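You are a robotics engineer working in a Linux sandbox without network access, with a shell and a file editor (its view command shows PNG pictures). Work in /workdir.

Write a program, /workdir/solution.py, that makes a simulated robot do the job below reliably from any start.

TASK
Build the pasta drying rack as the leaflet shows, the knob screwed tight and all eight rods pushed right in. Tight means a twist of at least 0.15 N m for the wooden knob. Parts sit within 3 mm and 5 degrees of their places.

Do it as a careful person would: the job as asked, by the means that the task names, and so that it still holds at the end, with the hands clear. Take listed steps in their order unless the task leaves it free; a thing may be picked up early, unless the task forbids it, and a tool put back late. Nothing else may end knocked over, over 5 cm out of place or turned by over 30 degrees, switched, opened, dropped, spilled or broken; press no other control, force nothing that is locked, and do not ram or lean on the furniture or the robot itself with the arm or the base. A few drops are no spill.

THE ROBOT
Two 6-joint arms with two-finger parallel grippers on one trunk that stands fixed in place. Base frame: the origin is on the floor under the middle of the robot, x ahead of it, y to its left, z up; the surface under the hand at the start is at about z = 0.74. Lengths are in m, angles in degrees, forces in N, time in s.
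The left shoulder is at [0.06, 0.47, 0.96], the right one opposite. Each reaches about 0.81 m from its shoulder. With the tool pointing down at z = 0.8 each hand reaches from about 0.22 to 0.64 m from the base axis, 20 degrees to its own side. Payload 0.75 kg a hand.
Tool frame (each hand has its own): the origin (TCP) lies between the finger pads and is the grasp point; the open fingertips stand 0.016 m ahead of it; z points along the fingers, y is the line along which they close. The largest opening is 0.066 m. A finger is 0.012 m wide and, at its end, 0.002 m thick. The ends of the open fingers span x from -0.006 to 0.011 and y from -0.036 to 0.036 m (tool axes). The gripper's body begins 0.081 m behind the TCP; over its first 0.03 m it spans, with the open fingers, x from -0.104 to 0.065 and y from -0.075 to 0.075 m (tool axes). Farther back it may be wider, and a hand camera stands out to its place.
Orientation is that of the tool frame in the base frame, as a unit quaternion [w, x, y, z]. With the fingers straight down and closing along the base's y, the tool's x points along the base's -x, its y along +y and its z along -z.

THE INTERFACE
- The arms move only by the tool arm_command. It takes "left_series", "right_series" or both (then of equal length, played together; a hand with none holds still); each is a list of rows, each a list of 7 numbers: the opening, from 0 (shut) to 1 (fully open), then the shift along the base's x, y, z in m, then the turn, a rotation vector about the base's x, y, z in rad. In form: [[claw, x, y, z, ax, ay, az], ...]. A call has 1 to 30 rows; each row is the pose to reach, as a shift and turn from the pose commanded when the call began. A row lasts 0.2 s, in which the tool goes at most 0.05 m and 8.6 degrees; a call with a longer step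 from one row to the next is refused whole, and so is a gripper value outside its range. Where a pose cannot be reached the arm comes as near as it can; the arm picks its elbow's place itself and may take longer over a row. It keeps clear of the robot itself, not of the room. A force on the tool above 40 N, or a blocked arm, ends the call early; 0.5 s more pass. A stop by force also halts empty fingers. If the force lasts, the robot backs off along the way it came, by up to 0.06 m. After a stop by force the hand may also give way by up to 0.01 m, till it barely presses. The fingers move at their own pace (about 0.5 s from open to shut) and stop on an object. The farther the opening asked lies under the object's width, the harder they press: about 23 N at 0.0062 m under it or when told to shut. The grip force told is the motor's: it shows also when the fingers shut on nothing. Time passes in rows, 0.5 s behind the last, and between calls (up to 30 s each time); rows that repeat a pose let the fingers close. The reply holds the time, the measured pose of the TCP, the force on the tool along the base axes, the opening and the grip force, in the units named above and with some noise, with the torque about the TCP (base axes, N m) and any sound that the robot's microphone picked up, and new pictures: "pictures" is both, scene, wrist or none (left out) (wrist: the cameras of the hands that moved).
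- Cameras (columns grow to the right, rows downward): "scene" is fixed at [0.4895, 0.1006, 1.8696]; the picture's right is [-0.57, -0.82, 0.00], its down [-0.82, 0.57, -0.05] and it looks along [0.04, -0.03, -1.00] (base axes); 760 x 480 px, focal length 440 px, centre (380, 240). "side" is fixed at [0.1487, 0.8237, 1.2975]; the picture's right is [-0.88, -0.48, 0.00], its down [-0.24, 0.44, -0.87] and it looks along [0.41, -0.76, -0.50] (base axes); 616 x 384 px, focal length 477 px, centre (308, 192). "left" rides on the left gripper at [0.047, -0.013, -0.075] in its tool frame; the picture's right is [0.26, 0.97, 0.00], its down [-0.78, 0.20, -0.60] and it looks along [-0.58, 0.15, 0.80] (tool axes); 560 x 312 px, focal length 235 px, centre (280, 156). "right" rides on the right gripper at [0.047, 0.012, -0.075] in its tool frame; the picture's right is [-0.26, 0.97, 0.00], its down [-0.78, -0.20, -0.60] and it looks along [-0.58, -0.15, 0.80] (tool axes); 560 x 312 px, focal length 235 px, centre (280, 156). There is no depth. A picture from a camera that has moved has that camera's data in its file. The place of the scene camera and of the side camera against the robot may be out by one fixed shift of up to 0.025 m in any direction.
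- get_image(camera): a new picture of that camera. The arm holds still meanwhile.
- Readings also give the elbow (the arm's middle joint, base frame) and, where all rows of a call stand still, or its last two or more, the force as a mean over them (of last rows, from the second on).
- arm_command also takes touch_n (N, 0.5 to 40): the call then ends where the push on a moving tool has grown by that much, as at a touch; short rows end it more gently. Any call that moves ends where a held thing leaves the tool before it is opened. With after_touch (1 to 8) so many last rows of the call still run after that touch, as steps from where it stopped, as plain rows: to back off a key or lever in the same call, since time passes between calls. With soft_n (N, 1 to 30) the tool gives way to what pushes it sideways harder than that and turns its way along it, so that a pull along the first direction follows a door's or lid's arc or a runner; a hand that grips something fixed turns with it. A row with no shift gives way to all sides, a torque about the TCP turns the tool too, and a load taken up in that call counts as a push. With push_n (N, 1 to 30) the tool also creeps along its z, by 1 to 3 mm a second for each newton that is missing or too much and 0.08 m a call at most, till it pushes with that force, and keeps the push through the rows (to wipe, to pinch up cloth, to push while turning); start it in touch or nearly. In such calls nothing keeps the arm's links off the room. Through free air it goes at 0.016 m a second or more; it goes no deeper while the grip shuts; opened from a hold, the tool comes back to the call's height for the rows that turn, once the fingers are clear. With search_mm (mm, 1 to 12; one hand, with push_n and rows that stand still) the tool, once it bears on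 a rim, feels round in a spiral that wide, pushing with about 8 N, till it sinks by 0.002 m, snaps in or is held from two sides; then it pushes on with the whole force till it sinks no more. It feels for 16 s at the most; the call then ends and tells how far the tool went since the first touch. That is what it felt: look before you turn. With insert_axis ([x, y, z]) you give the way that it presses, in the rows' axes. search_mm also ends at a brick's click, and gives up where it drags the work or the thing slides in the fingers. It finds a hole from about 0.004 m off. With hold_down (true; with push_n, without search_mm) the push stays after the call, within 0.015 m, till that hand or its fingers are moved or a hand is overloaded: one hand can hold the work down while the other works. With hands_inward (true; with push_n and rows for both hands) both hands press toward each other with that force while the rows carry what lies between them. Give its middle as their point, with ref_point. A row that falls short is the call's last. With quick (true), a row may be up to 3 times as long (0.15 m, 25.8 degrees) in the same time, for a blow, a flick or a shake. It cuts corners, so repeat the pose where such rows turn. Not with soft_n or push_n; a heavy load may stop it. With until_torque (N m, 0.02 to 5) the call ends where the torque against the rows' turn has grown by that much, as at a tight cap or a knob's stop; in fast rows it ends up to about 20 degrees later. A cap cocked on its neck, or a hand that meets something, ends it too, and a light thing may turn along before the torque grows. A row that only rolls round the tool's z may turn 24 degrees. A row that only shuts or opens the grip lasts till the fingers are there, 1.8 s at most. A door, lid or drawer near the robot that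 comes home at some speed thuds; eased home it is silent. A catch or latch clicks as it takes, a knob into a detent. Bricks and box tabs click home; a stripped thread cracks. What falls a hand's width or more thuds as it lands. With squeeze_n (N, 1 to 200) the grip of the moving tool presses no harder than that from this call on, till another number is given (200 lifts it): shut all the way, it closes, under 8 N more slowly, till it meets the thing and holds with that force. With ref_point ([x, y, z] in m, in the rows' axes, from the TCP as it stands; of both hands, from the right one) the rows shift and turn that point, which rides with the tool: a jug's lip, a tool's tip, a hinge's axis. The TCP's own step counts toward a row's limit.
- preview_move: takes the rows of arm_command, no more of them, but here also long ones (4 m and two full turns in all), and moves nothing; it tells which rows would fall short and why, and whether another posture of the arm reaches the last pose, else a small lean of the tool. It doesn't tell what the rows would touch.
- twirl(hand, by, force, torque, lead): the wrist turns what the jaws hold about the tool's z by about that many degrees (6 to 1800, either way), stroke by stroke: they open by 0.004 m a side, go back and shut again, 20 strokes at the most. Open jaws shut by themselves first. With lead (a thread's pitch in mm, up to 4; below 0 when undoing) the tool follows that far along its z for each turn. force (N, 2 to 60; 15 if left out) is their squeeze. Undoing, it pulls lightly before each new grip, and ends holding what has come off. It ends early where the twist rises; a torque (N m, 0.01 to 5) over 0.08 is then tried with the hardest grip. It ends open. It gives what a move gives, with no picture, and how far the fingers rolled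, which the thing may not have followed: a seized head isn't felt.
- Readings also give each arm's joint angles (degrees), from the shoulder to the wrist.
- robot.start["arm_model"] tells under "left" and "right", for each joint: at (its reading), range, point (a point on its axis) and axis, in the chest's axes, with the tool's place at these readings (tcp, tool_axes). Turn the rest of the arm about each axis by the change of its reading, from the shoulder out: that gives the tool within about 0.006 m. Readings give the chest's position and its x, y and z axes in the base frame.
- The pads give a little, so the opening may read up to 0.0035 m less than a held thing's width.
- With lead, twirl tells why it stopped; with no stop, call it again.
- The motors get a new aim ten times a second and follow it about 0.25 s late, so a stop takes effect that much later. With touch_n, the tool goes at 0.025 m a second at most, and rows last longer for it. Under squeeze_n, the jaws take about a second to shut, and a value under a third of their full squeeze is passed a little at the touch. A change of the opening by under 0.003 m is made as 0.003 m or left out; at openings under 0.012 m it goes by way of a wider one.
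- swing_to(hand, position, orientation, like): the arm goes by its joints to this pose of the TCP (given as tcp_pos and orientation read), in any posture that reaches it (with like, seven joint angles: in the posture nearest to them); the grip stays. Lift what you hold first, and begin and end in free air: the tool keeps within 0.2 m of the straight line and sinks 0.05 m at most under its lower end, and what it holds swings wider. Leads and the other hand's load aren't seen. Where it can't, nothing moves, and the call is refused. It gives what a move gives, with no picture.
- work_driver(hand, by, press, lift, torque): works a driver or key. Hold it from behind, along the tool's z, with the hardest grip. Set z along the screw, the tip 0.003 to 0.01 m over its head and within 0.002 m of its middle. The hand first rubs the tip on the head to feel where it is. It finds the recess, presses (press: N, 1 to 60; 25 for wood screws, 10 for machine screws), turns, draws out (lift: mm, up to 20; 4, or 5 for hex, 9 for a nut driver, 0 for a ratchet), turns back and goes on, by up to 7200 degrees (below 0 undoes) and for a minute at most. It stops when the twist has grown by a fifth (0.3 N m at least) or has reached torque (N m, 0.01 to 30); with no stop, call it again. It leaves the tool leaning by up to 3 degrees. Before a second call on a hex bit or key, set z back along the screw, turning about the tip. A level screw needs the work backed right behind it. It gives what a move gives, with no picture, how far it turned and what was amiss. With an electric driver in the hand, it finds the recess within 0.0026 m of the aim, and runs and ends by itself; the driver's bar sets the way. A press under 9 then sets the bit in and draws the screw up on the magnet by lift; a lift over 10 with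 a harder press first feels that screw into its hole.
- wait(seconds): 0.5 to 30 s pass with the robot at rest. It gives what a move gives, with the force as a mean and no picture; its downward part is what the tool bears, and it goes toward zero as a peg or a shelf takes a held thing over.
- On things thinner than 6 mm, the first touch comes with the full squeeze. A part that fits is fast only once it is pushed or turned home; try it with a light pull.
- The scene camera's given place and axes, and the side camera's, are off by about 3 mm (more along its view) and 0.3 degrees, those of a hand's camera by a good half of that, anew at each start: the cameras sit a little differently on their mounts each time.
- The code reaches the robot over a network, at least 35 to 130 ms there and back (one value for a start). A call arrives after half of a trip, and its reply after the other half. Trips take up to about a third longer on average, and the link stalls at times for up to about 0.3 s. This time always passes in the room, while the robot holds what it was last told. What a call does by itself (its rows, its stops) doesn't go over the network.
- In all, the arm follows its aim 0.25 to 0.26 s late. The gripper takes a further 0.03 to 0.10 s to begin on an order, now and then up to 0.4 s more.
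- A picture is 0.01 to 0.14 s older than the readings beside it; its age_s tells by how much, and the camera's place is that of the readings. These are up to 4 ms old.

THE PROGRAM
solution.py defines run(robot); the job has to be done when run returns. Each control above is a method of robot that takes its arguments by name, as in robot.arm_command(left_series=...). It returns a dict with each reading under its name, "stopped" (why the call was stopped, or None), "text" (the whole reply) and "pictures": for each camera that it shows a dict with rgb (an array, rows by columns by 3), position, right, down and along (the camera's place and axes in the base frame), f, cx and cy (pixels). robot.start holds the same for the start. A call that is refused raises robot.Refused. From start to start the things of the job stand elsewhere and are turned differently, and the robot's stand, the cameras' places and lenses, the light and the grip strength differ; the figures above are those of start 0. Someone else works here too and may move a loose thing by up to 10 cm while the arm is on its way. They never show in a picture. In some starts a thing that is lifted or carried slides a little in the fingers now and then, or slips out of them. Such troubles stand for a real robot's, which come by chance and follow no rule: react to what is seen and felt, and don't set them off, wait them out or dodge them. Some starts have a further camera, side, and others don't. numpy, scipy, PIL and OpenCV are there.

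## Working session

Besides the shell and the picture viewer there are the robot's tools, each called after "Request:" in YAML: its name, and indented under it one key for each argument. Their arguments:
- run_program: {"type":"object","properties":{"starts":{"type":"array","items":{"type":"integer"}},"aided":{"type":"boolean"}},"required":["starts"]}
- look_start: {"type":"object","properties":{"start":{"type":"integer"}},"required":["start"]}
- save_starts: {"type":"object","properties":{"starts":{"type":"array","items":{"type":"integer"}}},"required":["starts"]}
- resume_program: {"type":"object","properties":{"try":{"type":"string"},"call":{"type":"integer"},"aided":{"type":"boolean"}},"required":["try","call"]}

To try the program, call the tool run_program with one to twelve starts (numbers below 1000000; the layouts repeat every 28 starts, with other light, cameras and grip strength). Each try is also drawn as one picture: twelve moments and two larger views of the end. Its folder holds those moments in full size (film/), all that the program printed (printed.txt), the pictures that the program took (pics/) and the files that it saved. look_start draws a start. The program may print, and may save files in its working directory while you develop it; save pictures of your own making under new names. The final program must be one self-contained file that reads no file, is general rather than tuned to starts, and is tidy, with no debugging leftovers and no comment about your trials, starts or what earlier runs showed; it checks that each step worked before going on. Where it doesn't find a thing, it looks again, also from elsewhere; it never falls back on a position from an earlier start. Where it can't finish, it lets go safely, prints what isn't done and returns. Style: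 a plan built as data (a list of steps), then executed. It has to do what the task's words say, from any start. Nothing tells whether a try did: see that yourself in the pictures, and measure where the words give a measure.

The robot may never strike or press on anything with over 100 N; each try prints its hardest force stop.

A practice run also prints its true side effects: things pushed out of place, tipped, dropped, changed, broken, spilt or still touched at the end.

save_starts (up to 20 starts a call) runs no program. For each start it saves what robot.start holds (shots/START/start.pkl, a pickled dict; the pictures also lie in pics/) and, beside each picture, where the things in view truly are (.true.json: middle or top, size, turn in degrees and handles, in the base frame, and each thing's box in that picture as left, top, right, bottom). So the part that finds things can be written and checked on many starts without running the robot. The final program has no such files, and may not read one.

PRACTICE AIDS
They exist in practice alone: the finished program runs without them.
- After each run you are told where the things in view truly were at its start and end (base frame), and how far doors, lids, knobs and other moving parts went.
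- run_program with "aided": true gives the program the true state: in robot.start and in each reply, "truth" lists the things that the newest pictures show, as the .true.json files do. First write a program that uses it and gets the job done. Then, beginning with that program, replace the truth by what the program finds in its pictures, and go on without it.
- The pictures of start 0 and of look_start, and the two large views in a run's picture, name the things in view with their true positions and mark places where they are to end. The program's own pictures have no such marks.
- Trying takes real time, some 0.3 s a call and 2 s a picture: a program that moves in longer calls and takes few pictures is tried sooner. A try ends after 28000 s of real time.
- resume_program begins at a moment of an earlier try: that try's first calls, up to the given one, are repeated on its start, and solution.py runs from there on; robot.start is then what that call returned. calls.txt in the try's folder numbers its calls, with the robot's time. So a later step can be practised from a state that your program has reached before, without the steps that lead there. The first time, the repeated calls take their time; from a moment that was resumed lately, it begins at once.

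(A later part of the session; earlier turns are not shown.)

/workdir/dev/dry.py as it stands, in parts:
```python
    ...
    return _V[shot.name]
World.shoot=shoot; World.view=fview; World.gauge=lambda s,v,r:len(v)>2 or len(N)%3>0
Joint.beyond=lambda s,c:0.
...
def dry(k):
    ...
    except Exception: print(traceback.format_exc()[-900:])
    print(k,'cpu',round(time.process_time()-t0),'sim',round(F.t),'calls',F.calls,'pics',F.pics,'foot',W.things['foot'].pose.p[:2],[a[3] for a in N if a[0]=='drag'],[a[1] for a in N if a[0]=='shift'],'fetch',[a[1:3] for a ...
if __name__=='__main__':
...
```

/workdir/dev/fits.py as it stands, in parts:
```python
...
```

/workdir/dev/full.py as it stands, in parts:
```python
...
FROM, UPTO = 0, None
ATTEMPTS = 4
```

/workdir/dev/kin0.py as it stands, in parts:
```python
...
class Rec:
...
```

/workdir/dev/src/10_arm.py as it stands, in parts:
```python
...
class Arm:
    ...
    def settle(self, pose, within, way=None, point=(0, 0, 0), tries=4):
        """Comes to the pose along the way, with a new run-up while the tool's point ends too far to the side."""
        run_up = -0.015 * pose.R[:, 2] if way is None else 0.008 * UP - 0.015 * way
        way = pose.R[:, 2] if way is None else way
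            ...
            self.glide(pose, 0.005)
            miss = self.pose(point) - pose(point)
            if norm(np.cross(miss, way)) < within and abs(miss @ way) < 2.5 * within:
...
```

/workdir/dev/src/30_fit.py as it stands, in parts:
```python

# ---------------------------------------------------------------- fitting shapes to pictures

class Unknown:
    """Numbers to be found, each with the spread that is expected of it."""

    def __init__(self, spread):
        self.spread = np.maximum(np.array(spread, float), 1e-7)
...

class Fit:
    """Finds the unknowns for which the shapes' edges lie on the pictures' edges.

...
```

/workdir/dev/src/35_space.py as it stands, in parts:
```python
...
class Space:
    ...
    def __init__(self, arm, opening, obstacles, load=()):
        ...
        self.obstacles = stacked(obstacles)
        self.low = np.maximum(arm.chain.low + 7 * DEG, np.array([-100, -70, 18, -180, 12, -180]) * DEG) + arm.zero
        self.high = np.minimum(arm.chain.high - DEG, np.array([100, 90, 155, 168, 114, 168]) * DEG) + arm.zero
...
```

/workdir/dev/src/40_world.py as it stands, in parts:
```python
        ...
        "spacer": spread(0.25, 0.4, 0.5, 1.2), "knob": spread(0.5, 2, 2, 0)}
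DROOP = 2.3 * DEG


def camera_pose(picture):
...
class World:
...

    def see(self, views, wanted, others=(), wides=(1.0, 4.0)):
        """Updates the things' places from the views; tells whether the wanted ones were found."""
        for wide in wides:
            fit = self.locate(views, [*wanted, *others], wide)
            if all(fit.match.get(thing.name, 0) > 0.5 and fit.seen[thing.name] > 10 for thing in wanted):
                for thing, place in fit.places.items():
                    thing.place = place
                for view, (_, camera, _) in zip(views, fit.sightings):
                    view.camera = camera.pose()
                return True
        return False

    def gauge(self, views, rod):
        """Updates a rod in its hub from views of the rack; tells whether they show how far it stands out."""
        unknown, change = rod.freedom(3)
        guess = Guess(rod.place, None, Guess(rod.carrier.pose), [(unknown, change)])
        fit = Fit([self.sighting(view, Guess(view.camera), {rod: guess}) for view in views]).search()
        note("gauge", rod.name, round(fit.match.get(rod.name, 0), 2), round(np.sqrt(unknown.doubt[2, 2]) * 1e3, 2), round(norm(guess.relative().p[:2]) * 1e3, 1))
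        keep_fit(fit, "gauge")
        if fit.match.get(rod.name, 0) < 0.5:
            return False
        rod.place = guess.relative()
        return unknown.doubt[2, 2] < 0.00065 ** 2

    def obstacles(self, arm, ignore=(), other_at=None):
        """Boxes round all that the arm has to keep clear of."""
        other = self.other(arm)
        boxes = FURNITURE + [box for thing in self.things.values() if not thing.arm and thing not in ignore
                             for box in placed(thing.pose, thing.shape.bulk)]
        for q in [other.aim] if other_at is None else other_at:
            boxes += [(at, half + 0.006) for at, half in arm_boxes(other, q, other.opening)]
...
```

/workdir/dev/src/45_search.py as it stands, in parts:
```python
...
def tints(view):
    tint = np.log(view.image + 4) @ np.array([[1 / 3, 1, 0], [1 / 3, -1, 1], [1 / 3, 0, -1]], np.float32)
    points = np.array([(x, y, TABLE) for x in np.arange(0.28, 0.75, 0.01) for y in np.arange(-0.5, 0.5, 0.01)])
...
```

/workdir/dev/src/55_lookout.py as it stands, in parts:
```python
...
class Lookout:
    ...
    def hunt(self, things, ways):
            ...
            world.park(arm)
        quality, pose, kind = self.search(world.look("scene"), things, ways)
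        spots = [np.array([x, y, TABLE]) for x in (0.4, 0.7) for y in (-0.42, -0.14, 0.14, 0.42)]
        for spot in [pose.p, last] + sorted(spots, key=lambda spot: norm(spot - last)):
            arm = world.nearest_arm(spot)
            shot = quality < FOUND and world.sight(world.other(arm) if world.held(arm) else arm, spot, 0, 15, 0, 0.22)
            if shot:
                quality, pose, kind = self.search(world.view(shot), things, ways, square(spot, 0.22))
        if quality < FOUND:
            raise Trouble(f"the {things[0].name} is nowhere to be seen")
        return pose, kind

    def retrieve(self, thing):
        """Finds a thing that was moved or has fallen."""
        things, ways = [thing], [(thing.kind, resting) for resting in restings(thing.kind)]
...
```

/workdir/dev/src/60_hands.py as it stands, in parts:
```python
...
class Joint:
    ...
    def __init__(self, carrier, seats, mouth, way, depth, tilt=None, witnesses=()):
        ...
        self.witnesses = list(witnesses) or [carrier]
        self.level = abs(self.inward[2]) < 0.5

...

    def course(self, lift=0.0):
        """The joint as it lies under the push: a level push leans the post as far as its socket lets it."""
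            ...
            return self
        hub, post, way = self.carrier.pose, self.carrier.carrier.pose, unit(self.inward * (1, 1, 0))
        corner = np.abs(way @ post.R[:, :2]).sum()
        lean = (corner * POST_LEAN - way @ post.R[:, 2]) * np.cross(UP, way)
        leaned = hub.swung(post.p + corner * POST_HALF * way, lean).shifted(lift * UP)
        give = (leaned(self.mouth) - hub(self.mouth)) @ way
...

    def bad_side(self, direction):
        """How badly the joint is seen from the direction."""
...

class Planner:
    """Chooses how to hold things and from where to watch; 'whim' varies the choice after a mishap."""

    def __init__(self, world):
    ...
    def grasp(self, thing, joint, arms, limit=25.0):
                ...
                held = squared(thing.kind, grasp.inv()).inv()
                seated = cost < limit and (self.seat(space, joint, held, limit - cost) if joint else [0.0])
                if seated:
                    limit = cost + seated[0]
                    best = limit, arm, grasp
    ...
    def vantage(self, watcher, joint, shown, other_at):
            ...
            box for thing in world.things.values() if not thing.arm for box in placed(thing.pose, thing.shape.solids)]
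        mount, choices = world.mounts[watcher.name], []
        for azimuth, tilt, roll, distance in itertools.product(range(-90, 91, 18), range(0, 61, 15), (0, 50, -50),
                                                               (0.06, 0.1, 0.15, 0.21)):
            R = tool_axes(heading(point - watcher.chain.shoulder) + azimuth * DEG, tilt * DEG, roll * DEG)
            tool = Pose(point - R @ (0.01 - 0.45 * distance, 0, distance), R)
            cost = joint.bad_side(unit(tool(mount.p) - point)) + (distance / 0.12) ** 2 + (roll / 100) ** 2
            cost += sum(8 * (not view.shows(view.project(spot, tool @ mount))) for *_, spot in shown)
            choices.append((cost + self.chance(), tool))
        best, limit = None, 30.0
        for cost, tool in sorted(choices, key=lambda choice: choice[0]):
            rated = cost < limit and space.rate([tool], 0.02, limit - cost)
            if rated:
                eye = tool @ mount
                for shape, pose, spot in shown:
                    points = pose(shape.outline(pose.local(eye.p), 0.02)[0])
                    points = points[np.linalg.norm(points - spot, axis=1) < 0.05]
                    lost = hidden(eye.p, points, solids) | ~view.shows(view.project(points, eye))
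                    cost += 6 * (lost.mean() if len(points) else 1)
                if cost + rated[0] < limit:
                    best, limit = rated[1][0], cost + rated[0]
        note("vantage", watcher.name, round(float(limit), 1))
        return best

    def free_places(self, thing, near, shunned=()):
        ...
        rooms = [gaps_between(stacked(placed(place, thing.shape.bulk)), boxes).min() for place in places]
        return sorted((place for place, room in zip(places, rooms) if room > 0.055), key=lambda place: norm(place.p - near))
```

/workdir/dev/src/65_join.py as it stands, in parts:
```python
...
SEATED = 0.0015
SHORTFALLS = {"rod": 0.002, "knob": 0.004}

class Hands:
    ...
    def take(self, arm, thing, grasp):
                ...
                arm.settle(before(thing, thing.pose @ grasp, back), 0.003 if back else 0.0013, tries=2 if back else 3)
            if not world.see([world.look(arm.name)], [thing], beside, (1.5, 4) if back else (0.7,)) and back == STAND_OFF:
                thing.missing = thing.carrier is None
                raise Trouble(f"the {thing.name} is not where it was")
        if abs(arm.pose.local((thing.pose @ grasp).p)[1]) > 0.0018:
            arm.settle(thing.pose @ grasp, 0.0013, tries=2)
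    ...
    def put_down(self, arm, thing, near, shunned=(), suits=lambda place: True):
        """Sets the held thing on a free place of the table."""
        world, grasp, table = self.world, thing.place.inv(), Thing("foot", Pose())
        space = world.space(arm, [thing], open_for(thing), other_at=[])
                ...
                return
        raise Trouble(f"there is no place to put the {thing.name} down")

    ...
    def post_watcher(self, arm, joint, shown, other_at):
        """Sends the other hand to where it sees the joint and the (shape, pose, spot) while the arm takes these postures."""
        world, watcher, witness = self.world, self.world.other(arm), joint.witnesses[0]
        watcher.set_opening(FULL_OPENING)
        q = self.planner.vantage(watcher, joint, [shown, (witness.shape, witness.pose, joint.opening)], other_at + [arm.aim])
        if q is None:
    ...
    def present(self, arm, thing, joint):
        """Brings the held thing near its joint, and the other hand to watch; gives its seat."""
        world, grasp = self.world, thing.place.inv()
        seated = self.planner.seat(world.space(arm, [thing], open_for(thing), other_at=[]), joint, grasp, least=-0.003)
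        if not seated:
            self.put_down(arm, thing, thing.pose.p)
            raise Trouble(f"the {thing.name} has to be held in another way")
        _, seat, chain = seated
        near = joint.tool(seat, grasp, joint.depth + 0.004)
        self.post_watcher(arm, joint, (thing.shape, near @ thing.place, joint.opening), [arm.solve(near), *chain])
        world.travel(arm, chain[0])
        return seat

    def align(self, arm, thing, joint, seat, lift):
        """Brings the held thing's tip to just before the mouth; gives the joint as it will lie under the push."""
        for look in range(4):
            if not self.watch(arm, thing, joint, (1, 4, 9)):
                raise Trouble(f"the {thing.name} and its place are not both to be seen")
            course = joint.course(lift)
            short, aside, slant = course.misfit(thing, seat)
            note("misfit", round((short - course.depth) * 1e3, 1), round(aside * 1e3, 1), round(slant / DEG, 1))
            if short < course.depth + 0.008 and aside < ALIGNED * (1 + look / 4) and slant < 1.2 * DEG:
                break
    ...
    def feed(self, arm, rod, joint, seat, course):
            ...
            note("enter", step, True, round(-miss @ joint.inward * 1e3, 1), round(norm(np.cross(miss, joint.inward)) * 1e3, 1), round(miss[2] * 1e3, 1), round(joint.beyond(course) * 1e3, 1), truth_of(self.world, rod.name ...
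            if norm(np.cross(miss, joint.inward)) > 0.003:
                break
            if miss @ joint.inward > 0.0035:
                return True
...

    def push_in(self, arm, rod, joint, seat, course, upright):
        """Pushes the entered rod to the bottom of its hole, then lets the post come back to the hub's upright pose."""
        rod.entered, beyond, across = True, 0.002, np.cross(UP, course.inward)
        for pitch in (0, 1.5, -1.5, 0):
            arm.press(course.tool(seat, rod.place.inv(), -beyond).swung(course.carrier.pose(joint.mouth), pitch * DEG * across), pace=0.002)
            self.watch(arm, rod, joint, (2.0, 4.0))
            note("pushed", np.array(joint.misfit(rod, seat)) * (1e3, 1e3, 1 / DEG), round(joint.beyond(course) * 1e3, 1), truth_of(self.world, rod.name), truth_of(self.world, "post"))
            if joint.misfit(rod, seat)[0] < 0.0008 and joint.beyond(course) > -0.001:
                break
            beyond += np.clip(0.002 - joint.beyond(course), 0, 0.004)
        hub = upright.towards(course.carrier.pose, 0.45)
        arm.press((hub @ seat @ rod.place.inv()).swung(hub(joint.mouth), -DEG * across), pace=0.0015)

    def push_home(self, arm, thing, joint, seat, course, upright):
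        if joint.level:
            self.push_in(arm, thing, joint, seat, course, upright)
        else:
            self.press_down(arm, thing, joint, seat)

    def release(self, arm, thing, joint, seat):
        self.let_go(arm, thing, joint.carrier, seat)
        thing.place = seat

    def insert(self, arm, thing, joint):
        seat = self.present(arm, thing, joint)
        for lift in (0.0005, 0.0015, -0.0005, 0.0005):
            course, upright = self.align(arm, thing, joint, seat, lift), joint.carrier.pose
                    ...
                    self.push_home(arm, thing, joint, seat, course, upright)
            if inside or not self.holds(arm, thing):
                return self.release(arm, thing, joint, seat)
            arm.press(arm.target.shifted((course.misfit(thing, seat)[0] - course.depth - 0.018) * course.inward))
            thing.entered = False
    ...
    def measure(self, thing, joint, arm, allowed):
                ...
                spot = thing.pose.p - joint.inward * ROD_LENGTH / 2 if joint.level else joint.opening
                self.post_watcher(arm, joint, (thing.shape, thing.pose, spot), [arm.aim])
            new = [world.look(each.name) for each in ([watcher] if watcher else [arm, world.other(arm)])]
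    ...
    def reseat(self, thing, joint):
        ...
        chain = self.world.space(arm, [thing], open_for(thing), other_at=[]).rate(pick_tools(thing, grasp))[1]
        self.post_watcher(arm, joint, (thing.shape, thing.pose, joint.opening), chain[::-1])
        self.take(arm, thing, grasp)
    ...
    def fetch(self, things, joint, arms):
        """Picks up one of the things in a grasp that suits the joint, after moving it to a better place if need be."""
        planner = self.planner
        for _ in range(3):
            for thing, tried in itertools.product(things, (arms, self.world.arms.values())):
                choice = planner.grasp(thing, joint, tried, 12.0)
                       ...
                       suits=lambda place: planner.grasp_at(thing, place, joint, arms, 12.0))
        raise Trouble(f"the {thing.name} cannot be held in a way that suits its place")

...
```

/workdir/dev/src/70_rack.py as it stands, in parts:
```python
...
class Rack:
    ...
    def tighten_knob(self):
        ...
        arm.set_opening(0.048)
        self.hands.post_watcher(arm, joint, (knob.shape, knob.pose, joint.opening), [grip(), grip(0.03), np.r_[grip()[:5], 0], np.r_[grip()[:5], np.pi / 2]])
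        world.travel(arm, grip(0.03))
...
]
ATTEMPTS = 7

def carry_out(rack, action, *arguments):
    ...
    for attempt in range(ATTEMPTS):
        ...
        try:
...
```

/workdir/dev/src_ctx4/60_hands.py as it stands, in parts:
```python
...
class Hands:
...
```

```bash
cd /workdir; python3 dev/notes.py 031_start114 48 76 'review|CHECK' | cut -c1-190; python3 dev/fits.py 031_start114 3 0.45 55 58 64 65 >/dev/null; cat runs/031_start114/*.txt | grep -i -E "slid|slip" | head
```

```text
[49] locate [left] 1.5 {post: (.76 142 [-.3 3.9 -1.7 .2 .0 -3.7])}
[50] settle 0 [-.15 -.23 -.22]
[51] locate [left] 1.5 {post: (.67 110 [-1.4 1.2 -.1 .3 .4 .2])}
[54] settle 1 [-.14 -.51 .66]
[55] locate [left] .7 {post: (.71 102 [.4 -.3 .2 -.2 -.1 2.9])}
[56] closed post 23.4 28.3 [.95 .52 .52] ([.79 .273 .886] -82.0 0)
[58] locate [left] 1.0 {post: (.5 78 [1.1 -.2 2.3 .4 -.4 -.5])}
[60] vantage right .7
[65] locate [left right] 1 {post: (.46 119 [-.5 -.4 -.5 .4 .5 .3]) foot:.89}
[65] locate [left right] 4 {post: (.74 224 [14.8 -.4 5.8 .9 -3.0 .5]) foot:.93}
[65] misfit 5.7 9.6 2.5
[70] settle 2 [-.58 .03 -1.97]
[72] locate [left right] 1 {post: (.72 213 [-.1 -.0 .1 .5 -.0 .1]) foot:.92}
[72] misfit 18.0 1.3 .5
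[73] settle 0 [-.69 -.33 -.57]
[75] locate [left right] 1 {post: (.72 219 [.2 .0 -.3 .1 .2 .1]) foot:.92}
[75] misfit 3.4 .9 .5
[76] enter 1 True -3.8 2.9 .5 ([.378 .097 .895] -178.0 1)
[84] STEP slide the pale hub onto the post 244.9 64
[128] CHECKPOINT slide the pale hub onto the post 128
[128] STEP slide the spacer onto the post 323.1 74
[182] CHECKPOINT slide the spacer onto the post 182
[182] STEP slide the dark hub onto the post 421.7 83
[222] CHECKPOINT slide the dark hub onto the post 222
```

```bash
cd /workdir; cp -r dev/src dev/src_ctx8; cat > /tmp/e1.py <<'E'
exec(open('/workdir/dev/sub.py').read())
# --- axial scan
sub('30_','''class Fit:
    """Finds the unknowns''','''def rod_evidence(view, pose, steps):
    """For each of the steps along a rod's axis, how much the view's edges and colours speak for the rod's being there."""
    axis = pose(np.outer(steps, UP))
    side = unit(np.cross(pose.R[:, 2], view.camera.p - axis))[:, None]
    angles = np.array([-90, 90, -40, -20, 0, 20, 40])[:, None] * DEG
    points = axis[:, None] + ROD_RADIUS * (np.cos(angles) * np.cross(side, pose.R[:, 2]) + np.sin(angles) * side)
    pixels = view.project(points).astype(np.float32)
    shown = view.shows(pixels) & (view.camera.local(points)[..., 2] > 0.015)
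    shown &= ~hidden(view.camera.p, points.reshape(-1, 3), view.solids).reshape(shown.shape)
    along = np.gradient(pixels[:, 4], axis=0)
    distance, clarity = view.find_edges(pixels[:, :2].reshape(-1, 2), np.repeat(unit(along)[:, ::-1] * (1, -1), 2, 0), 2)
    support = np.full(shown.shape, 0.4)
    support[:, :2] = (clarity * np.exp(-0.5 * distance ** 2)).reshape(-1, 2)
    colours = np.log(cv2.remap(view.image, pixels[..., 0], pixels[..., 1], cv2.INTER_LINEAR) + 8) @ TINTING
    for end, line in itertools.product((1, -1), range(2, 7)):
        sure, half = np.nonzero(shown[:, line] & (np.abs(steps) < 0.06))[0][::end][-20:], steps * end >= 0
        if len(sure) > 5:
            apart = (colours[half, line] - np.median(colours[sure, line], 0)) / (0.25, 0.05, 0.06)
            support[half, line] = np.exp(-0.5 * (apart ** 2).sum(1))
    return ((support - 0.4) * shown) @ np.repeat([1 / 2, 1 / 5], (2, 5)) * np.minimum(np.linalg.norm(along, axis=1), 1.5)


class Fit:
    """Finds the unknowns''')
sub('30_','''# ---------------------------------------------------------------- fitting shapes to pictures

''','''# ---------------------------------------------------------------- fitting shapes to pictures

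TINTING = np.array([[1 / 3, 1, 0], [1 / 3, -1, 1], [1 / 3, 0, -1]], np.float32)


''')
sub('45_','np.array([[1 / 3, 1, 0], [1 / 3, -1, 1], [1 / 3, 0, -1]], np.float32)','TINTING')
cut('40_','    def see(self','    def gauge','''    def see(self, views, wanted, others=(), wides=(1.0, 4.0)):
        """Updates the things' places from the views; tells whether the wanted ones were found."""
        best, bar = None, 0.0
        for wide in wides:
            fit = self.locate(views, [*wanted, *others], wide)
            matches = [fit.match[thing.name] + FAINTNESS.get(thing.kind, 0) if fit.seen.get(thing.name, 0) > 10 else 0
                       for thing in wanted]
            if min(matches) > 0.5 and sum(matches) > bar:
                best, bar = fit, sum(matches) + 0.08
            if min(matches) > 0.68:
                break
        if best:
            for thing, place in best.places.items():
                thing.place = place
            for view, (_, camera, _) in zip(views, best.sightings):
                view.camera = camera.pose()
        return best is not None

    def find_ends(self, views, rod):
        """Shifts a rod along its axis if the views clearly show its ends elsewhere."""
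        steps = np.arange(-125, 126) / 1000
        evidence = sum(rod_evidence(self.screened(view, [rod]), rod.pose_in(view), steps) for view in views)
        scores = np.convolve(evidence, np.abs(steps[40:-40]) <= ROD_LENGTH / 2, "valid")
        shifts = steps[85:-85]
        scores -= scores[shifts == 0] + 50 * np.abs(shifts)
        note("ends", rod.name, round(shifts[scores.argmax()] * 1e3), round(scores.max(), 1), round(float(np.sort(scores[np.abs(shifts - shifts[scores.argmax()]) > 0.0035])[-1] - scores.max()), 1))
        if scores.max() > 5:
            rod.place = rod.place @ Pose(shifts[scores.argmax()] * UP)

''')
sub('40_','DROOP = 2.3 * DEG\n','DROOP = 2.3 * DEG\nFAINTNESS = {"knob": 0.13}\n')
# --- settle
cut('10_','        run_up = -0.015','            miss = self.pose(point)','''        level = way is not None and abs(way[2]) < 0.5
        run_up = -0.015 * pose.R[:, 2] if way is None else 0.008 * UP - 0.015 * way
        run_up *= next((share for share in (1, 0.6) if self.posture(pose.shifted(share * run_up)) is not None), 0.3)
        way = pose.R[:, 2] if way is None else way
        for attempt in range(tries):
            if attempt or norm(self.target.p - pose.p) < 0.008:
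                if level:
                    self.glide(self.target.shifted(-0.019 * way))
                self.glide(pose.shifted(run_up))
            self.glide(pose, 0.005)
''')
# --- joint
cut('60_','    def course(self','        hub, post, way','''    def course(self, offset=(0, 0)):
        """The joint as it lies under the push, aimed up and aside by the offset; a level push leans the post."""
        if not self.level:
            return self
''')
sub('60_','.shifted(lift * UP)','.shifted(np.dot(offset, [UP, np.cross(UP, way)]))')
cut('60_','    def bad_side','\n\nclass Planner','''    def bad_side(self, eye, other_eye):
        """How badly the joint is seen from the eye, if it is perhaps seen from another eye as well."""
        cost = ((np.arcsin(unit(self.opening - eye) @ self.inward) - 20 * DEG) / (22 * DEG)) ** 2
        if other_eye is not None:
            cost += 5 * np.dot(*unit(np.cross([eye, other_eye] - self.opening, self.inward))) ** 2
        return cost
''')
cut('60_','        mount, choices = world.mounts','        best, limit = None, 30.0','''        mount, choices = world.mounts[watcher.name], []
        other_eye = other.tool(other_at[0])(world.mounts[other.name].p) if joint.level and world.held(other) else None
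        for azimuth, tilt, roll, distance, aim in itertools.product(range(-90, 91, 18), range(0, 76, 15), (0, 50, -50),
                                                                    (0.06, 0.1, 0.15, 0.21), (0.46, 0.25)):
            R = tool_axes(heading(point - watcher.chain.shoulder) + azimuth * DEG, tilt * DEG, roll * DEG)
            tool = Pose(point - R @ (mount.p[0] - aim * (distance - mount.p[2]), 0, distance), R)
            cost = joint.bad_side(tool(mount.p), other_eye) + (distance / 0.12) ** 2 + (roll / 100) ** 2
            cost += 8 * np.sum(~view.shows(view.project([spot for *_, spot in shown], tool @ mount)))
            choices.append((cost + self.chance(), tool))
''')
sub('60_','''                    cost += 6 * (lost.mean() if len(points) else 1)
                if cost + rated[0] < limit:
                    best, limit = rated[1][0], cost + rated[0]
        note("vantage", watcher.name, round(float(limit), 1))''','''                    cost += 6 * (lost.mean() if len(points) else 1)
                    losses.append(round(float(lost.mean()), 1) if len(points) else 1)
                if cost + rated[0] < limit:
                    best, limit = rated[1][0], cost + rated[0]
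                    info = losses, other_eye is not None and round(np.arccos(np.dot(*unit(np.cross([eye.p, other_eye] - joint.opening, joint.inward)))) / DEG), round(np.arcsin(unit(joint.opening - eye.p) @ joint.inward) / DEG), round(norm(joint.opening - eye.p) * 1e3), round(rated[0], 1)
        note("vantage", watcher.name, round(float(limit), 1), best is not None and info)''')
sub('60_','''                eye = tool @ mount
''','''                eye = tool @ mount
                losses = []
''')
sub('60_','''                seated = cost < limit and (self.seat(space, joint, held, limit - cost) if joint else [0.0])
                if seated:
                    limit = cost + seated[0]''','''                seated = cost < limit and (self.seat(space, joint, held, (limit - cost) / 2) if joint else [0.0])
                if seated:
                    limit = cost + 2 * seated[0]''')
sub('60_','''        return sorted((place for place, room in zip(places, rooms) if room > 0.055), key=lambda place: norm(place.p - near))''',
'''        places = sorted((place for place, room in zip(places, rooms) if room > 0.055), key=lambda place: norm(place.p - near))
        slots = [rest.pose @ at for rest in world.all("rest") for at in ON_REST if thing.kind == "rod"]
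        return [slot for slot in slots if all(norm(rod.pose.p - slot.p) > 0.03 for rod in world.all("rod"))] + places''')
# --- hands
cut('65_','            if not world.see([world.look(arm.name)], [thing], beside','        if abs(arm.pose.local','''            views = [world.look(arm.name)]
            if world.see(views, [thing], beside, (1.5, 4) if back else (0.7,)):
                if back and thing.kind == "rod" and thing.carrier is None:
                    world.find_ends(views, thing)
            elif back == STAND_OFF:
                thing.missing = thing.carrier is None
                raise Trouble(f"the {thing.name} is not where it was")
''')
cut('65_','        world, grasp, table = self.world','        raise Trouble(f"there is no place','''        world, grasp = self.world, thing.place.inv()
        space = world.space(arm, [thing], open_for(thing), other_at=[])
        for place in self.planner.free_places(thing, near, shunned)[:150]:
            seats = [Pose(place.p, rz(angle * DEG) @ place.R) @ flip for flip in symmetries(thing.kind)
                     for angle in ([0] if thing.kind in ("post", "rod") else range(0, 360, 45))]
            drop = 0.009 if thing.kind == "rod" and place.p[2] < TABLE + 0.013 else 0.0
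            joint = Joint(Thing("foot", Pose(drop * UP)), seats, place.p, -UP, 0.01)
            seated = self.planner.seat(space, joint, grasp, 6, 0.0005)
            if seated and suits(seated[1]):
                world.travel(arm, seated[2][0])
                arm.glide(joint.tool(seated[1], grasp, 0.002), 0.005)
                arm.press(arm.target, -3 * UP)
                self.let_go(arm, thing)
                thing.place, thing.tumbled = seated[1], thing.kind in ("post", "rod")
                return
''')
sub('65_','''sees the joint and the (shape, pose, spot) while the arm takes these postures."""''','''sees the joint and each (shape, pose, spot) while the arm takes these postures."""''')
sub('65_','[shown, (witness.shape','[*shown, (witness.shape')
sub('65_','''        self.post_watcher(arm, joint, (thing.shape, near @ thing.place, joint.opening), [arm.solve(near), *chain])
''','''        spots = [joint.opening] + [joint.opening - ROD_LENGTH * joint.inward] * joint.level
        self.post_watcher(arm, joint, [(thing.shape, near @ thing.place, spot) for spot in spots], [arm.solve(near), *chain])
''')
sub('60_','self.level = abs(self.inward[2]) < 0.5','self.level = bool(abs(self.inward[2]) < 0.5)')
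sub('65_','(thing.shape, thing.pose, spot), [arm.aim])','[(thing.shape, thing.pose, spot)], [arm.aim])')
sub('65_','(thing.shape, thing.pose, joint.opening), chain[::-1])','[(thing.shape, thing.pose, joint.opening)], chain[::-1])')
sub('70_','(knob.shape, knob.pose, joint.opening), [grip()','[(knob.shape, knob.pose, joint.opening)], [grip()')
cut('65_','    def align(self','            short, aside, slant = course','''    def align(self, arm, thing, joint, seat, offset):
        """Brings the held thing's tip to just before the mouth; gives the joint as it will lie under the push."""
        for look in range(4):
            views = self.watch(arm, thing, joint, (1, 4, 9))
            if not views:
                raise Trouble(f"the {thing.name} and its place are not both to be seen")
            if joint.level and look == 0:
                self.world.find_ends(views, thing)
            course = joint.course(offset)
''')
sub('65_','round(aside * 1e3, 1), round(slant / DEG, 1))\n            if short < course','round(aside * 1e3, 1), round(slant / DEG, 1), round(joint.misfit(thing, seat)[0] * 1e3), truth_of(self.world, thing.name), truth_of(self.world, "post"))\n            if short < course')
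sub('65_','''joint.inward)) > 0.003:
                break
            if miss @ joint.inward > 0.0035:''','''joint.inward)) > 0.006:
                break
            if miss @ joint.inward > 0.003:''')
cut('65_','    def push_in(self','    def release','''    def push_in(self, arm, rod, joint, seat, course, upright):
        """Pushes the rod to the bottom of its hole and lets the post come back upright; tells whether it was in the hole."""
        rod.entered, beyond, across = True, 0.002, np.cross(UP, course.inward)
        for pitch in (0, 1.5, -1.5, 0):
            arm.press(course.tool(seat, rod.place.inv(), -beyond).swung(course.carrier.pose(joint.mouth), pitch * DEG * across), pace=0.002)
            self.watch(arm, rod, joint, (2.0, 4.0))
            note("pushed", np.array(joint.misfit(rod, seat)) * (1e3, 1e3, 1 / DEG), round(joint.beyond(course) * 1e3, 1), truth_of(self.world, rod.name), truth_of(self.world, "post"))
            if joint.misfit(rod, seat)[0] < 0.0008 and joint.beyond(course) > -0.001:
                break
            beyond += np.clip(0.002 - joint.beyond(course), 0, 0.004)
        if joint.misfit(rod, seat)[0] > 0.008:
            return False
        hub = upright.towards(course.carrier.pose, 0.45)
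        arm.press((hub @ seat @ rod.place.inv()).swung(hub(joint.mouth), -DEG * across), pace=0.0015)
        return True

    def push_home(self, arm, thing, joint, seat, course, upright):
        if joint.level:
            return self.push_in(arm, thing, joint, seat, course, upright)
        self.press_down(arm, thing, joint, seat)
        return True

''')
cut('65_','        for lift in (0.0005','            if inside or not','''        for peck in PECKS:
            course, upright = self.align(arm, thing, joint, seat, peck * (1 + self.planner.whim) + (0.0005, 0)), joint.carrier.pose
            inside = False
            with contextlib.suppress(Trouble):
                inside = self.feed(arm, thing, joint, seat, course) if joint.level else self.lower(arm, thing, joint, seat)
                inside = inside and self.push_home(arm, thing, joint, seat, course, upright)
''')
sub('65_','course.depth - 0.018) * course.inward))','course.depth - 0.022) * course.inward))')
sub('65_','SHORTFALLS = {','PECKS = np.array([(0, 0), (1.2, 0), (-1.2, 0), (0, 0.8), (0, -0.8)]) / 1000\nSHORTFALLS = {')
cut('65_','        for _ in range(3):\n            for thing, tried','        raise Trouble(f"the {thing.name} cannot be held','''        for limit in (9.0, 16.0, 30.0, 30.0):
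            for tried, thing in itertools.product((arms, self.world.arms.values()), things):
                choice = planner.grasp(thing, joint, tried, limit + 2 * planner.whim)
                if choice:
                    note("fetch", thing.name, round(float(choice[0]), 1), choice[1].name, choice[2].p * 1e3, round(180 - (thing.pose @ choice[2]).lean / DEG))
                    self.pick(choice[1], thing, choice[2])
                    return thing
            thing = things[planner.random.integers(min(len(things), 2))]
            if thing.kind not in ("post", "rod") or limit > 20:
                note("shift", thing.name)
                self.shift(thing, joint.carrier.pose.p * (1, 0.5, 0) + (0.12, 0, TABLE),
                           suits=lambda place: planner.grasp_at(thing, place, joint, arms, 16.0))
''')
sub('70_','min(attempt, 3.0)','attempt % 4')
sub('70_','ATTEMPTS = 7','ATTEMPTS = 10')
# --- lookout
cut('55_','        quality, pose, kind = self.search(world.look("scene")','    def retrieve','''        quality, pose, kind = self.search(world.look("scene"), things, ways)
        spots = [np.array([x, y, TABLE]) for x in (0.4, 0.7) for y in (-0.42, -0.14, 0.14, 0.42)]
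        for spot in [pose.p, last] + sorted(spots, key=lambda spot: norm(spot - last)):
            arm = world.nearest_arm(spot)
            shot = world.sight(world.other(arm) if world.held(arm) else arm, spot, 0, 15, 0, 0.22)
            closer = shot and self.search(world.view(shot), things, ways, square(spot, 0.04 if quality > FOUND else 0.22))
            if closer and closer[0] > FOUND:
                return closer[1:]
            if quality > FOUND:
                return pose, kind
        raise Trouble(f"the {things[0].name} is nowhere to be seen")

''')
E
python3 /tmp/e1.py; sed -i 's/World.shoot=shoot;/World.find_ends=lambda *a:0; World.shoot=shoot;/' dev/dry.py; sed -i "s/'vant',\[a\[2\] for a in N if a\[0\]=='vantage' and a\[2\]>7\]/'vant',' '.join(str((a[2],*a[3])).replace(' ','').replace('0.','.').replace('np.float64','') for a in N if a[0]=='vantage' and (not a[3] or a[3][1]) and a[2]>VT)/; s/^N=\[\]/N=[]; VT=float(os.environ.get('VT',7))/" dev/dry.py; export OMP_NUM_THREADS=1; (VT=0 python3 dev/dry.py 2,3 0 &  VT=0 python3 dev/dry.py 7,13 0; wait) 2>&1 | grep -v "^The rack"
```

```text
2 cpu 29 sim 902 calls 357 pics 228 foot [0.38 0.1 ] [] [] fetch [('knob', 8.0), ('rod 6', 7.6)] vant (3.2,[.0,.0,.0],78,6,248,.4) (12.1,[.4,.0,.5],110,-24,220,.5) (2.9,[.0,.0,.2],110,10,183,.0) (5.0,[.0,.1,.3],123,29,202,.6) (1.4,[.0,.0,.0],111,17,190,.0) (5.3,[.0,.0,.4],97,-4,222,.0) (1.2,[.3,.0,.5],108,-16,212,.0) (2.3,[.0,.0,.2],77,9,181,.0) set()
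7 cpu 30 sim 959 calls 378 pics 230 foot [0.32 0.07] [[]] [] fetch [] vant (5.7,[.3,.0,.0],77,-11,175,.8) (6.4,[.0,.1,.0],48,7,248,1.1) (5.1,[.0,.1,.1],52,11,254,.0) (3.2,[.0,.0,.3],113,25,197,.0) (1.3,[.0,.0,.0],77,12,186,.2) (6.2,[.0,.0,.3],135,8,192,.8) (5.3,[.0,.0,.3],121,11,254,.0) (2.0,[.0,.0,.2],78,19,191,.0) set()
3 cpu 29 sim 953 calls 378 pics 230 foot [ 0.34 -0.09] [['spacer'], []] [] fetch [] vant (1.2,[.0,.0,.0],108,19,193,.0) (6.8,[.1,.0,.3],95,-10,216,.5) (4.6,[.0,.0,.4],83,4,231,.0) (5.8,[.0,.1,.1],52,8,249,.6) (5.5,[.0,.1,.0],54,8,251,.8) (3.3,[.0,.0,.0],79,4,246,.6) (1.9,[.0,.0,.2],94,12,185,.0) (3.4,[.0,.0,.3],99,12,238,.0) set()
BAD ROW right [  78.6    45.23   21.06 -117.4   111.32   -2.31] None
Stopped: the rod 5 is out of reach. Not done: push rod 4 into the dark hub; check the rods.
13 cpu 36 sim 965 calls 400 pics 189 foot [0.32 0.11] [[]] ['pale hub', 'knob', 'rod 5', 'rod 5', 'rod 5', 'rod 5', 'rod 5', 'rod 5', 'rod 5', 'rod 5', 'rod 5', 'rod 5'] fetch [] vant (1.8,[.0,.0,.0],78,0,173,.1) (5.8,[.0,.1,.0],53,-1,240,.7) (3.9,[.0,.0,.0],129,22,248,.1) (2.2,[.0,.0,.2],80,17,189,.0) (6.8,[.2,.0,.1],104,-17,227,.0) (1.1,[.0,.0,.0],78,9,181,.0) (2.4,[.0,.0,.2],79,8,181,.0) {'the rod 5 is out of reach'}
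```

```bash
cd /workdir; export OMP_NUM_THREADS=1; python3 dev/dry.py 13,13 0 v 2>&1 | head -150 | grep -E "fetch|BAD|shift|TROUB|drag" | head -20 | cut -c1-150; python3 - <<'E'
exec(open('/workdir/dev/load.py').read())
W=true_world(13)
for n,t in W.things.items(): print(n,t.pose.p.round(3),round(t.pose.yaw/DEG), round(level_distance(t.pose.p,W.nearest_arm(t.pose.p).chain.shoulder),3))
E
```

```text
    drag left [[0.529, 0.174], [0.47, 0.181], [0.411, 0.187], [0.368, 0.147], [0.325, 0.106]] []
    fetch post 0.0 left [ 0.   -6.93 84.  ] 60
    shift pale hub
    fetch pale hub 2.7 left [ 0.    4.   23.82] 30
    fetch spacer 0.7 right [-0.   -5.66 21.88] 45
    fetch dark hub 0.0 left [ 0.    5.14 22.68] 40
    shift knob
    fetch knob 1.4 left [-0.05  1.39 28.88] 10
    fetch rod 4 0.0 left [-0.    8.35 22.26] 20
    fetch rod 6 0.0 right [  0.     8.35 -22.26] 20
BAD ROW right [  78.6    45.23   21.06 -117.4   111.32   -2.31] None
    fetch rod 3 0.1 left [  0.     8.24 -23.61] 10
    fetch rod 7 0.5 right [  0.     8.24 -23.61] 10
    fetch rod 2 0.1 left [  0.     8.24 -23.61] 10
    fetch rod 8 0.0 right [  0.     8.35 -22.26] 20
    fetch rod 1 0.2 left [  0.     8.24 -23.61] 10
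    shift rod 5
    TROUBLE the rod 5 is out of reach 
    shift rod 5
    TROUBLE the rod 5 is out of reach 
foot [0.53 0.17 0.74] 12 0.555
post [0.66 0.48 0.77] -119 0.601
pale hub [ 0.62 -0.02  0.74] 86 0.72
spacer [ 0.42 -0.22  0.74] 12 0.442
dark hub [0.5  0.58 0.74] 45 0.454
knob [ 0.74 -0.19  0.74] -109 0.733
holder [0.66 0.48 0.74] -119 0.601
rod 1 [0.42 0.44 0.76] -73 0.358
rod 2 [0.43 0.41 0.76] -73 0.375
rod 3 [0.44 0.37 0.76] -73 0.395
rod 4 [0.45 0.33 0.76] -73 0.418
rod 5 [0.43 0.01 0.76] -63 0.59
rod 6 [ 0.45 -0.03  0.76] -63 0.588
rod 7 [ 0.47 -0.06  0.76] -63 0.575
rod 8 [ 0.48 -0.1   0.76] -63 0.564
rest 1 [0.43 0.39 0.74] -163 0.384
rest 2 [ 0.46 -0.04  0.74] -153 0.581
```

```bash
cd /workdir; cat > /tmp/e2.py <<'E'
exec(open('/workdir/dev/sub.py').read())
cut('65_','        planner = self.planner\n        for limit in (9.0','                if choice:','''        planner, long = self.planner, things[0].kind in ("post", "rod")
        for limit in np.array([9.0, 16.0, 30.0, 30.0][long:]) + 2 * planner.whim:
            for thing in things:
                choice = planner.grasp(thing, joint, arms, 5.0) or planner.grasp(thing, joint, self.world.arms.values(), limit)
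''')
sub('65_','if thing.kind not in ("post", "rod") or limit > 20:','if limit >= 30 or not long:')
E
python3 /tmp/e2.py; export OMP_NUM_THREADS=1; (VT=8 python3 dev/dry.py 0 14 > /tmp/d1.txt &  VT=8 python3 dev/dry.py 14 28 > /tmp/d2.txt; wait) 2>&1; cat /tmp/d1.txt /tmp/d2.txt | grep -v "^The rack" | sed 's/calls.*foot//; s/set()//' | cut -c1-330
```

```text
0 cpu 28 sim 987  [0.32 0.07] [[]] ['pale hub'] fetch [('knob', 4.7)] vant (9.1,[.0,.0,.4],134,2,188,2.9) 
1 cpu 29 sim 962  [0.3  0.06] [[]] [] fetch [] vant (8.9,[.2,.0,.4],93,-14,212,1.2) 
2 cpu 27 sim 902  [0.38 0.1 ] [] [] fetch [('knob', 8.0), ('rod 6', 7.6)] vant (12.1,[.4,.0,.5],110,-24,220,.5) (1.1,[.3,.0,.5],108,-16,212,.0) 
3 cpu 30 sim 953  [ 0.34 -0.09] [['spacer'], []] [] fetch [] vant  
4 cpu 32 sim 961  [ 0.32 -0.07] [[]] [] fetch [('dark hub', 5.4)] vant  
5 cpu 31 sim 963  [0.34 0.09] [[]] [] fetch [('dark hub', 3.7)] vant  
6 cpu 31 sim 896  [ 0.38 -0.11] [] ['dark hub'] fetch [('dark hub', 9.1), ('rod 2', 15.0)] vant (9.6,[.2,.0,.6],109,-14,212,.3) 
7 cpu 30 sim 963  [0.32 0.07] [[]] [] fetch [] vant  
8 cpu 28 sim 951  [0.32 0.07] [[]] [] fetch [] vant (9.3,[.3,.0,.0],50,-12,231,1.4) 
9 cpu 28 sim 949  [0.32 0.07] [[]] [] fetch [('dark hub', 3.8)] vant (8.6,[.0,.0,.3],123,-7,218,1.7) 
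10 cpu 27 sim 948  [0.3  0.06] [[]] [] fetch [] vant  
11 cpu 30 sim 966  [0.34 0.09] [[]] [] fetch [('rod 3', 3.3)] vant (8.7,[.0,.4,.1],48,10,300,.5) (1.5,[.0,.5,.7],61,-5,181,.0) 
12 cpu 29 sim 968  [0.34 0.09] [[]] [] fetch [('pale hub', 3.1), ('dark hub', 5.9)] vant  
BAD ROW right [  88.79   48.59   21.   -133.32   35.25 -156.31] None
BAD ROW right [  88.79   48.59   21.   -133.32   35.25 -156.31] None
BAD ROW right [  80.66   65.89   30.52  -89.28   47.61 -166.9 ] None
BAD ROW right [  80.66   65.89   30.52  -89.28   47.61 -166.9 ] None
BAD ROW right [  80.66   65.89   30.52  -89.28   47.61 -166.9 ] None
BAD ROW right [  80.66   65.89   30.52  -89.28   47.61 -166.9 ] None
BAD ROW right [  80.66   65.89   30.52  -89.28   47.61 -166.9 ] None
BAD ROW right [  80.66   65.89   30.52  -89.28   47.61 -166.9 ] None
13 cpu 39 sim 1062  [0.32 0.11] [[]] ['pale hub', 'knob'] fetch [('rod 5', 6.1)] vant (9.6,[.4,.0,.1],134,-17,227,.0) {'the right arm was held up on its way'}
14 cpu 29 sim 947  [0.34 0.09] [[]] [] fetch [] vant  
15 cpu 30 sim 983  [ 0.32 -0.07] [['spacer'], []] [] fetch [] vant  
16 cpu 27 sim 942  [0.3  0.06] [[]] [] fetch [('knob', 3.5)] vant (16.6,[.6,.0,.4],131,-37,195,.1) 
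17 cpu 30 sim 983  [0.32 0.07] [[]] [] fetch [('post', 6.6)] vant (8.3,[.2,.0,.4],92,-18,210,.0) 
18 cpu 32 sim 998  [0.32 0.07] [[]] ['pale hub'] fetch [] vant  
19 cpu 33 sim 977  [ 0.32 -0.07] [[]] [] fetch [('rod 6', 3.3)] vant  
20 cpu 31 sim 1017  [0.34 0.09] [['pale hub'], []] [] fetch [('rod 8', 4.7)] vant (15.1,[.0,1.0,.0],20,-3,307,.2) 
21 cpu 31 sim 964  [ 0.32 -0.07] [[]] [] fetch [] vant  
22 cpu 30 sim 938  [ 0.32 -0.07] [[]] [] fetch [] vant (8.6,[.3,.0,.0],55,-16,226,.5) (1.6,[.0,.0,.3],134,-5,179,4.2) 
23 cpu 31 sim 968  [0.32 0.07] [[]] [] fetch [] vant  
24 cpu 31 sim 940  [ 0.32 -0.07] [[]] [] fetch [] vant  
25 cpu 29 sim 982  [ 0.3  -0.06] [[]] [] fetch [] vant (8.8,[.3,.0,.3],134,-11,176,.4) 
26 cpu 30 sim 1024  [ 0.32 -0.07] [[]] ['pale hub', 'dark hub'] fetch [] vant  
27 cpu 28 sim 968  [0.32 0.07] [['dark hub'], []] [] fetch [] vant  
```

```bash
cd /workdir; python3 - <<'E'
exec(open('/workdir/dev/sub.py').read())
sub('35_','[-100, -70, 18, -180','[-100, -70, 24, -180')
E
sed -i 's/ATTEMPTS = 4/ATTEMPTS = 6/' dev/full.py; OMP_NUM_THREADS=1 python3 dev/dry.py 13,6 0 | cut -c1-250; python3 - <<'E'
exec(open('/workdir/dev/load.py').read())
# smoke test of find_ends on the saved cases
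import pickle
exec(open('/workdir/dev/ax.py').read())
out=[]
for d in CASES:
    v,P=unpack(d); steps=np.arange(-125,126)/1000
    ev=rod_evidence(v,P,steps); sc=np.convolve(ev,np.abs(steps[40:-40])<=ROD_LENGTH/2,'valid'); sh=steps[85:-85]; sc-=sc[sh==0]+50*np.abs(sh)
    if sc.max()>3: out.append((d.get('tag',d.get('name')),round(sh[sc.argmax()]*1e3),round(sc.max(),1)))
print(len(CASES),out, CASES[0].keys())
E
python3 dev/mk.py full
```

```text
The rack is built.
13 cpu 36 sim 1011 calls 398 pics 236 foot [0.32 0.11] [[]] ['pale hub', 'knob'] fetch [('rod 5', 6.1)] vant  set()
The rack is built.
6 cpu 28 sim 880 calls 358 pics 228 foot [ 0.38 -0.11] [] ['dark hub'] fetch [('dark hub', 9.1), ('rod 2', 15.0)] vant (9.6,[.2,.0,.6],109,-14,212,.3) set()
Traceback (most recent call last):
  File "<stdin>", line 7, in <module>
  File "<string>", line 4, in unpack
TypeError: tuple indices must be integers or slices, not str
```

```bash
cd /workdir; python3 - <<'E'
exec(open('/workdir/dev/ax.py').read())
out=[]
print([type(x) for x in CASES[0]])
for c in CASES:
    ds=[x for x in c if isinstance(x,dict)] or [y for x in c if isinstance(x,list) for y in x]
    steps=np.arange(-125,126)/1000
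    ev=sum(rod_evidence(*unpack(d),steps) for d in ds); sc=np.convolve(ev,np.abs(steps[40:-40])<=ROD_LENGTH/2,'valid'); sh=steps[85:-85]; sc-=sc[sh==0]+50*np.abs(sh)
    if sc.max()>3.5: out.append(([x for x in c if isinstance(x,(str,int))],round(sh[sc.argmax()]*1e3),round(float(sc.max()),1)))
print(len(CASES),out)
E
```

```text
[<class 'str'>, <class 'str'>, <class 'int'>, <class 'int'>, <class 'list'>]
378 [(['115', 'rod 5', 0, 494], -33, 23.0), (['115', 'rod 5', 1, 496], -31, 19.3), (['115', 'rod 5', 2, 502], -28, 12.4), (['115', 'rod 5', 4, 511], -22, 22.8), (['115', 'rod 5', 5, 518], -21, 13.6), (['114', 'rod 8', 2, 457], 15, 4.4), (['119', 'rod 8', 4, 759], -8, 7.6), (['117', 'rod 5', 4, 718], -21, 5.1), (['135', 'rod 5', 5, 753], -40, 8.2)]
```

```bash
cd /workdir; python3 - <<'E'
exec(open('/workdir/dev/sub.py').read())
cut('40_','        scores -= scores[shifts == 0]','    def gauge','''        gains = scores - scores[shifts == 0] - 50 * np.abs(shifts)
        shift = shifts[gains.argmax()]
        note("ends", rod.name, round(shift * 1e3), round(gains.max(), 1), gains.max() > 2.5 + 280 * abs(shift))
        if gains.max() > 2.5 + 280 * abs(shift):
            rod.place = rod.place @ Pose(shift * UP)

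''')
E
python3 dev/mk.py full
```

```text
(no output)
```

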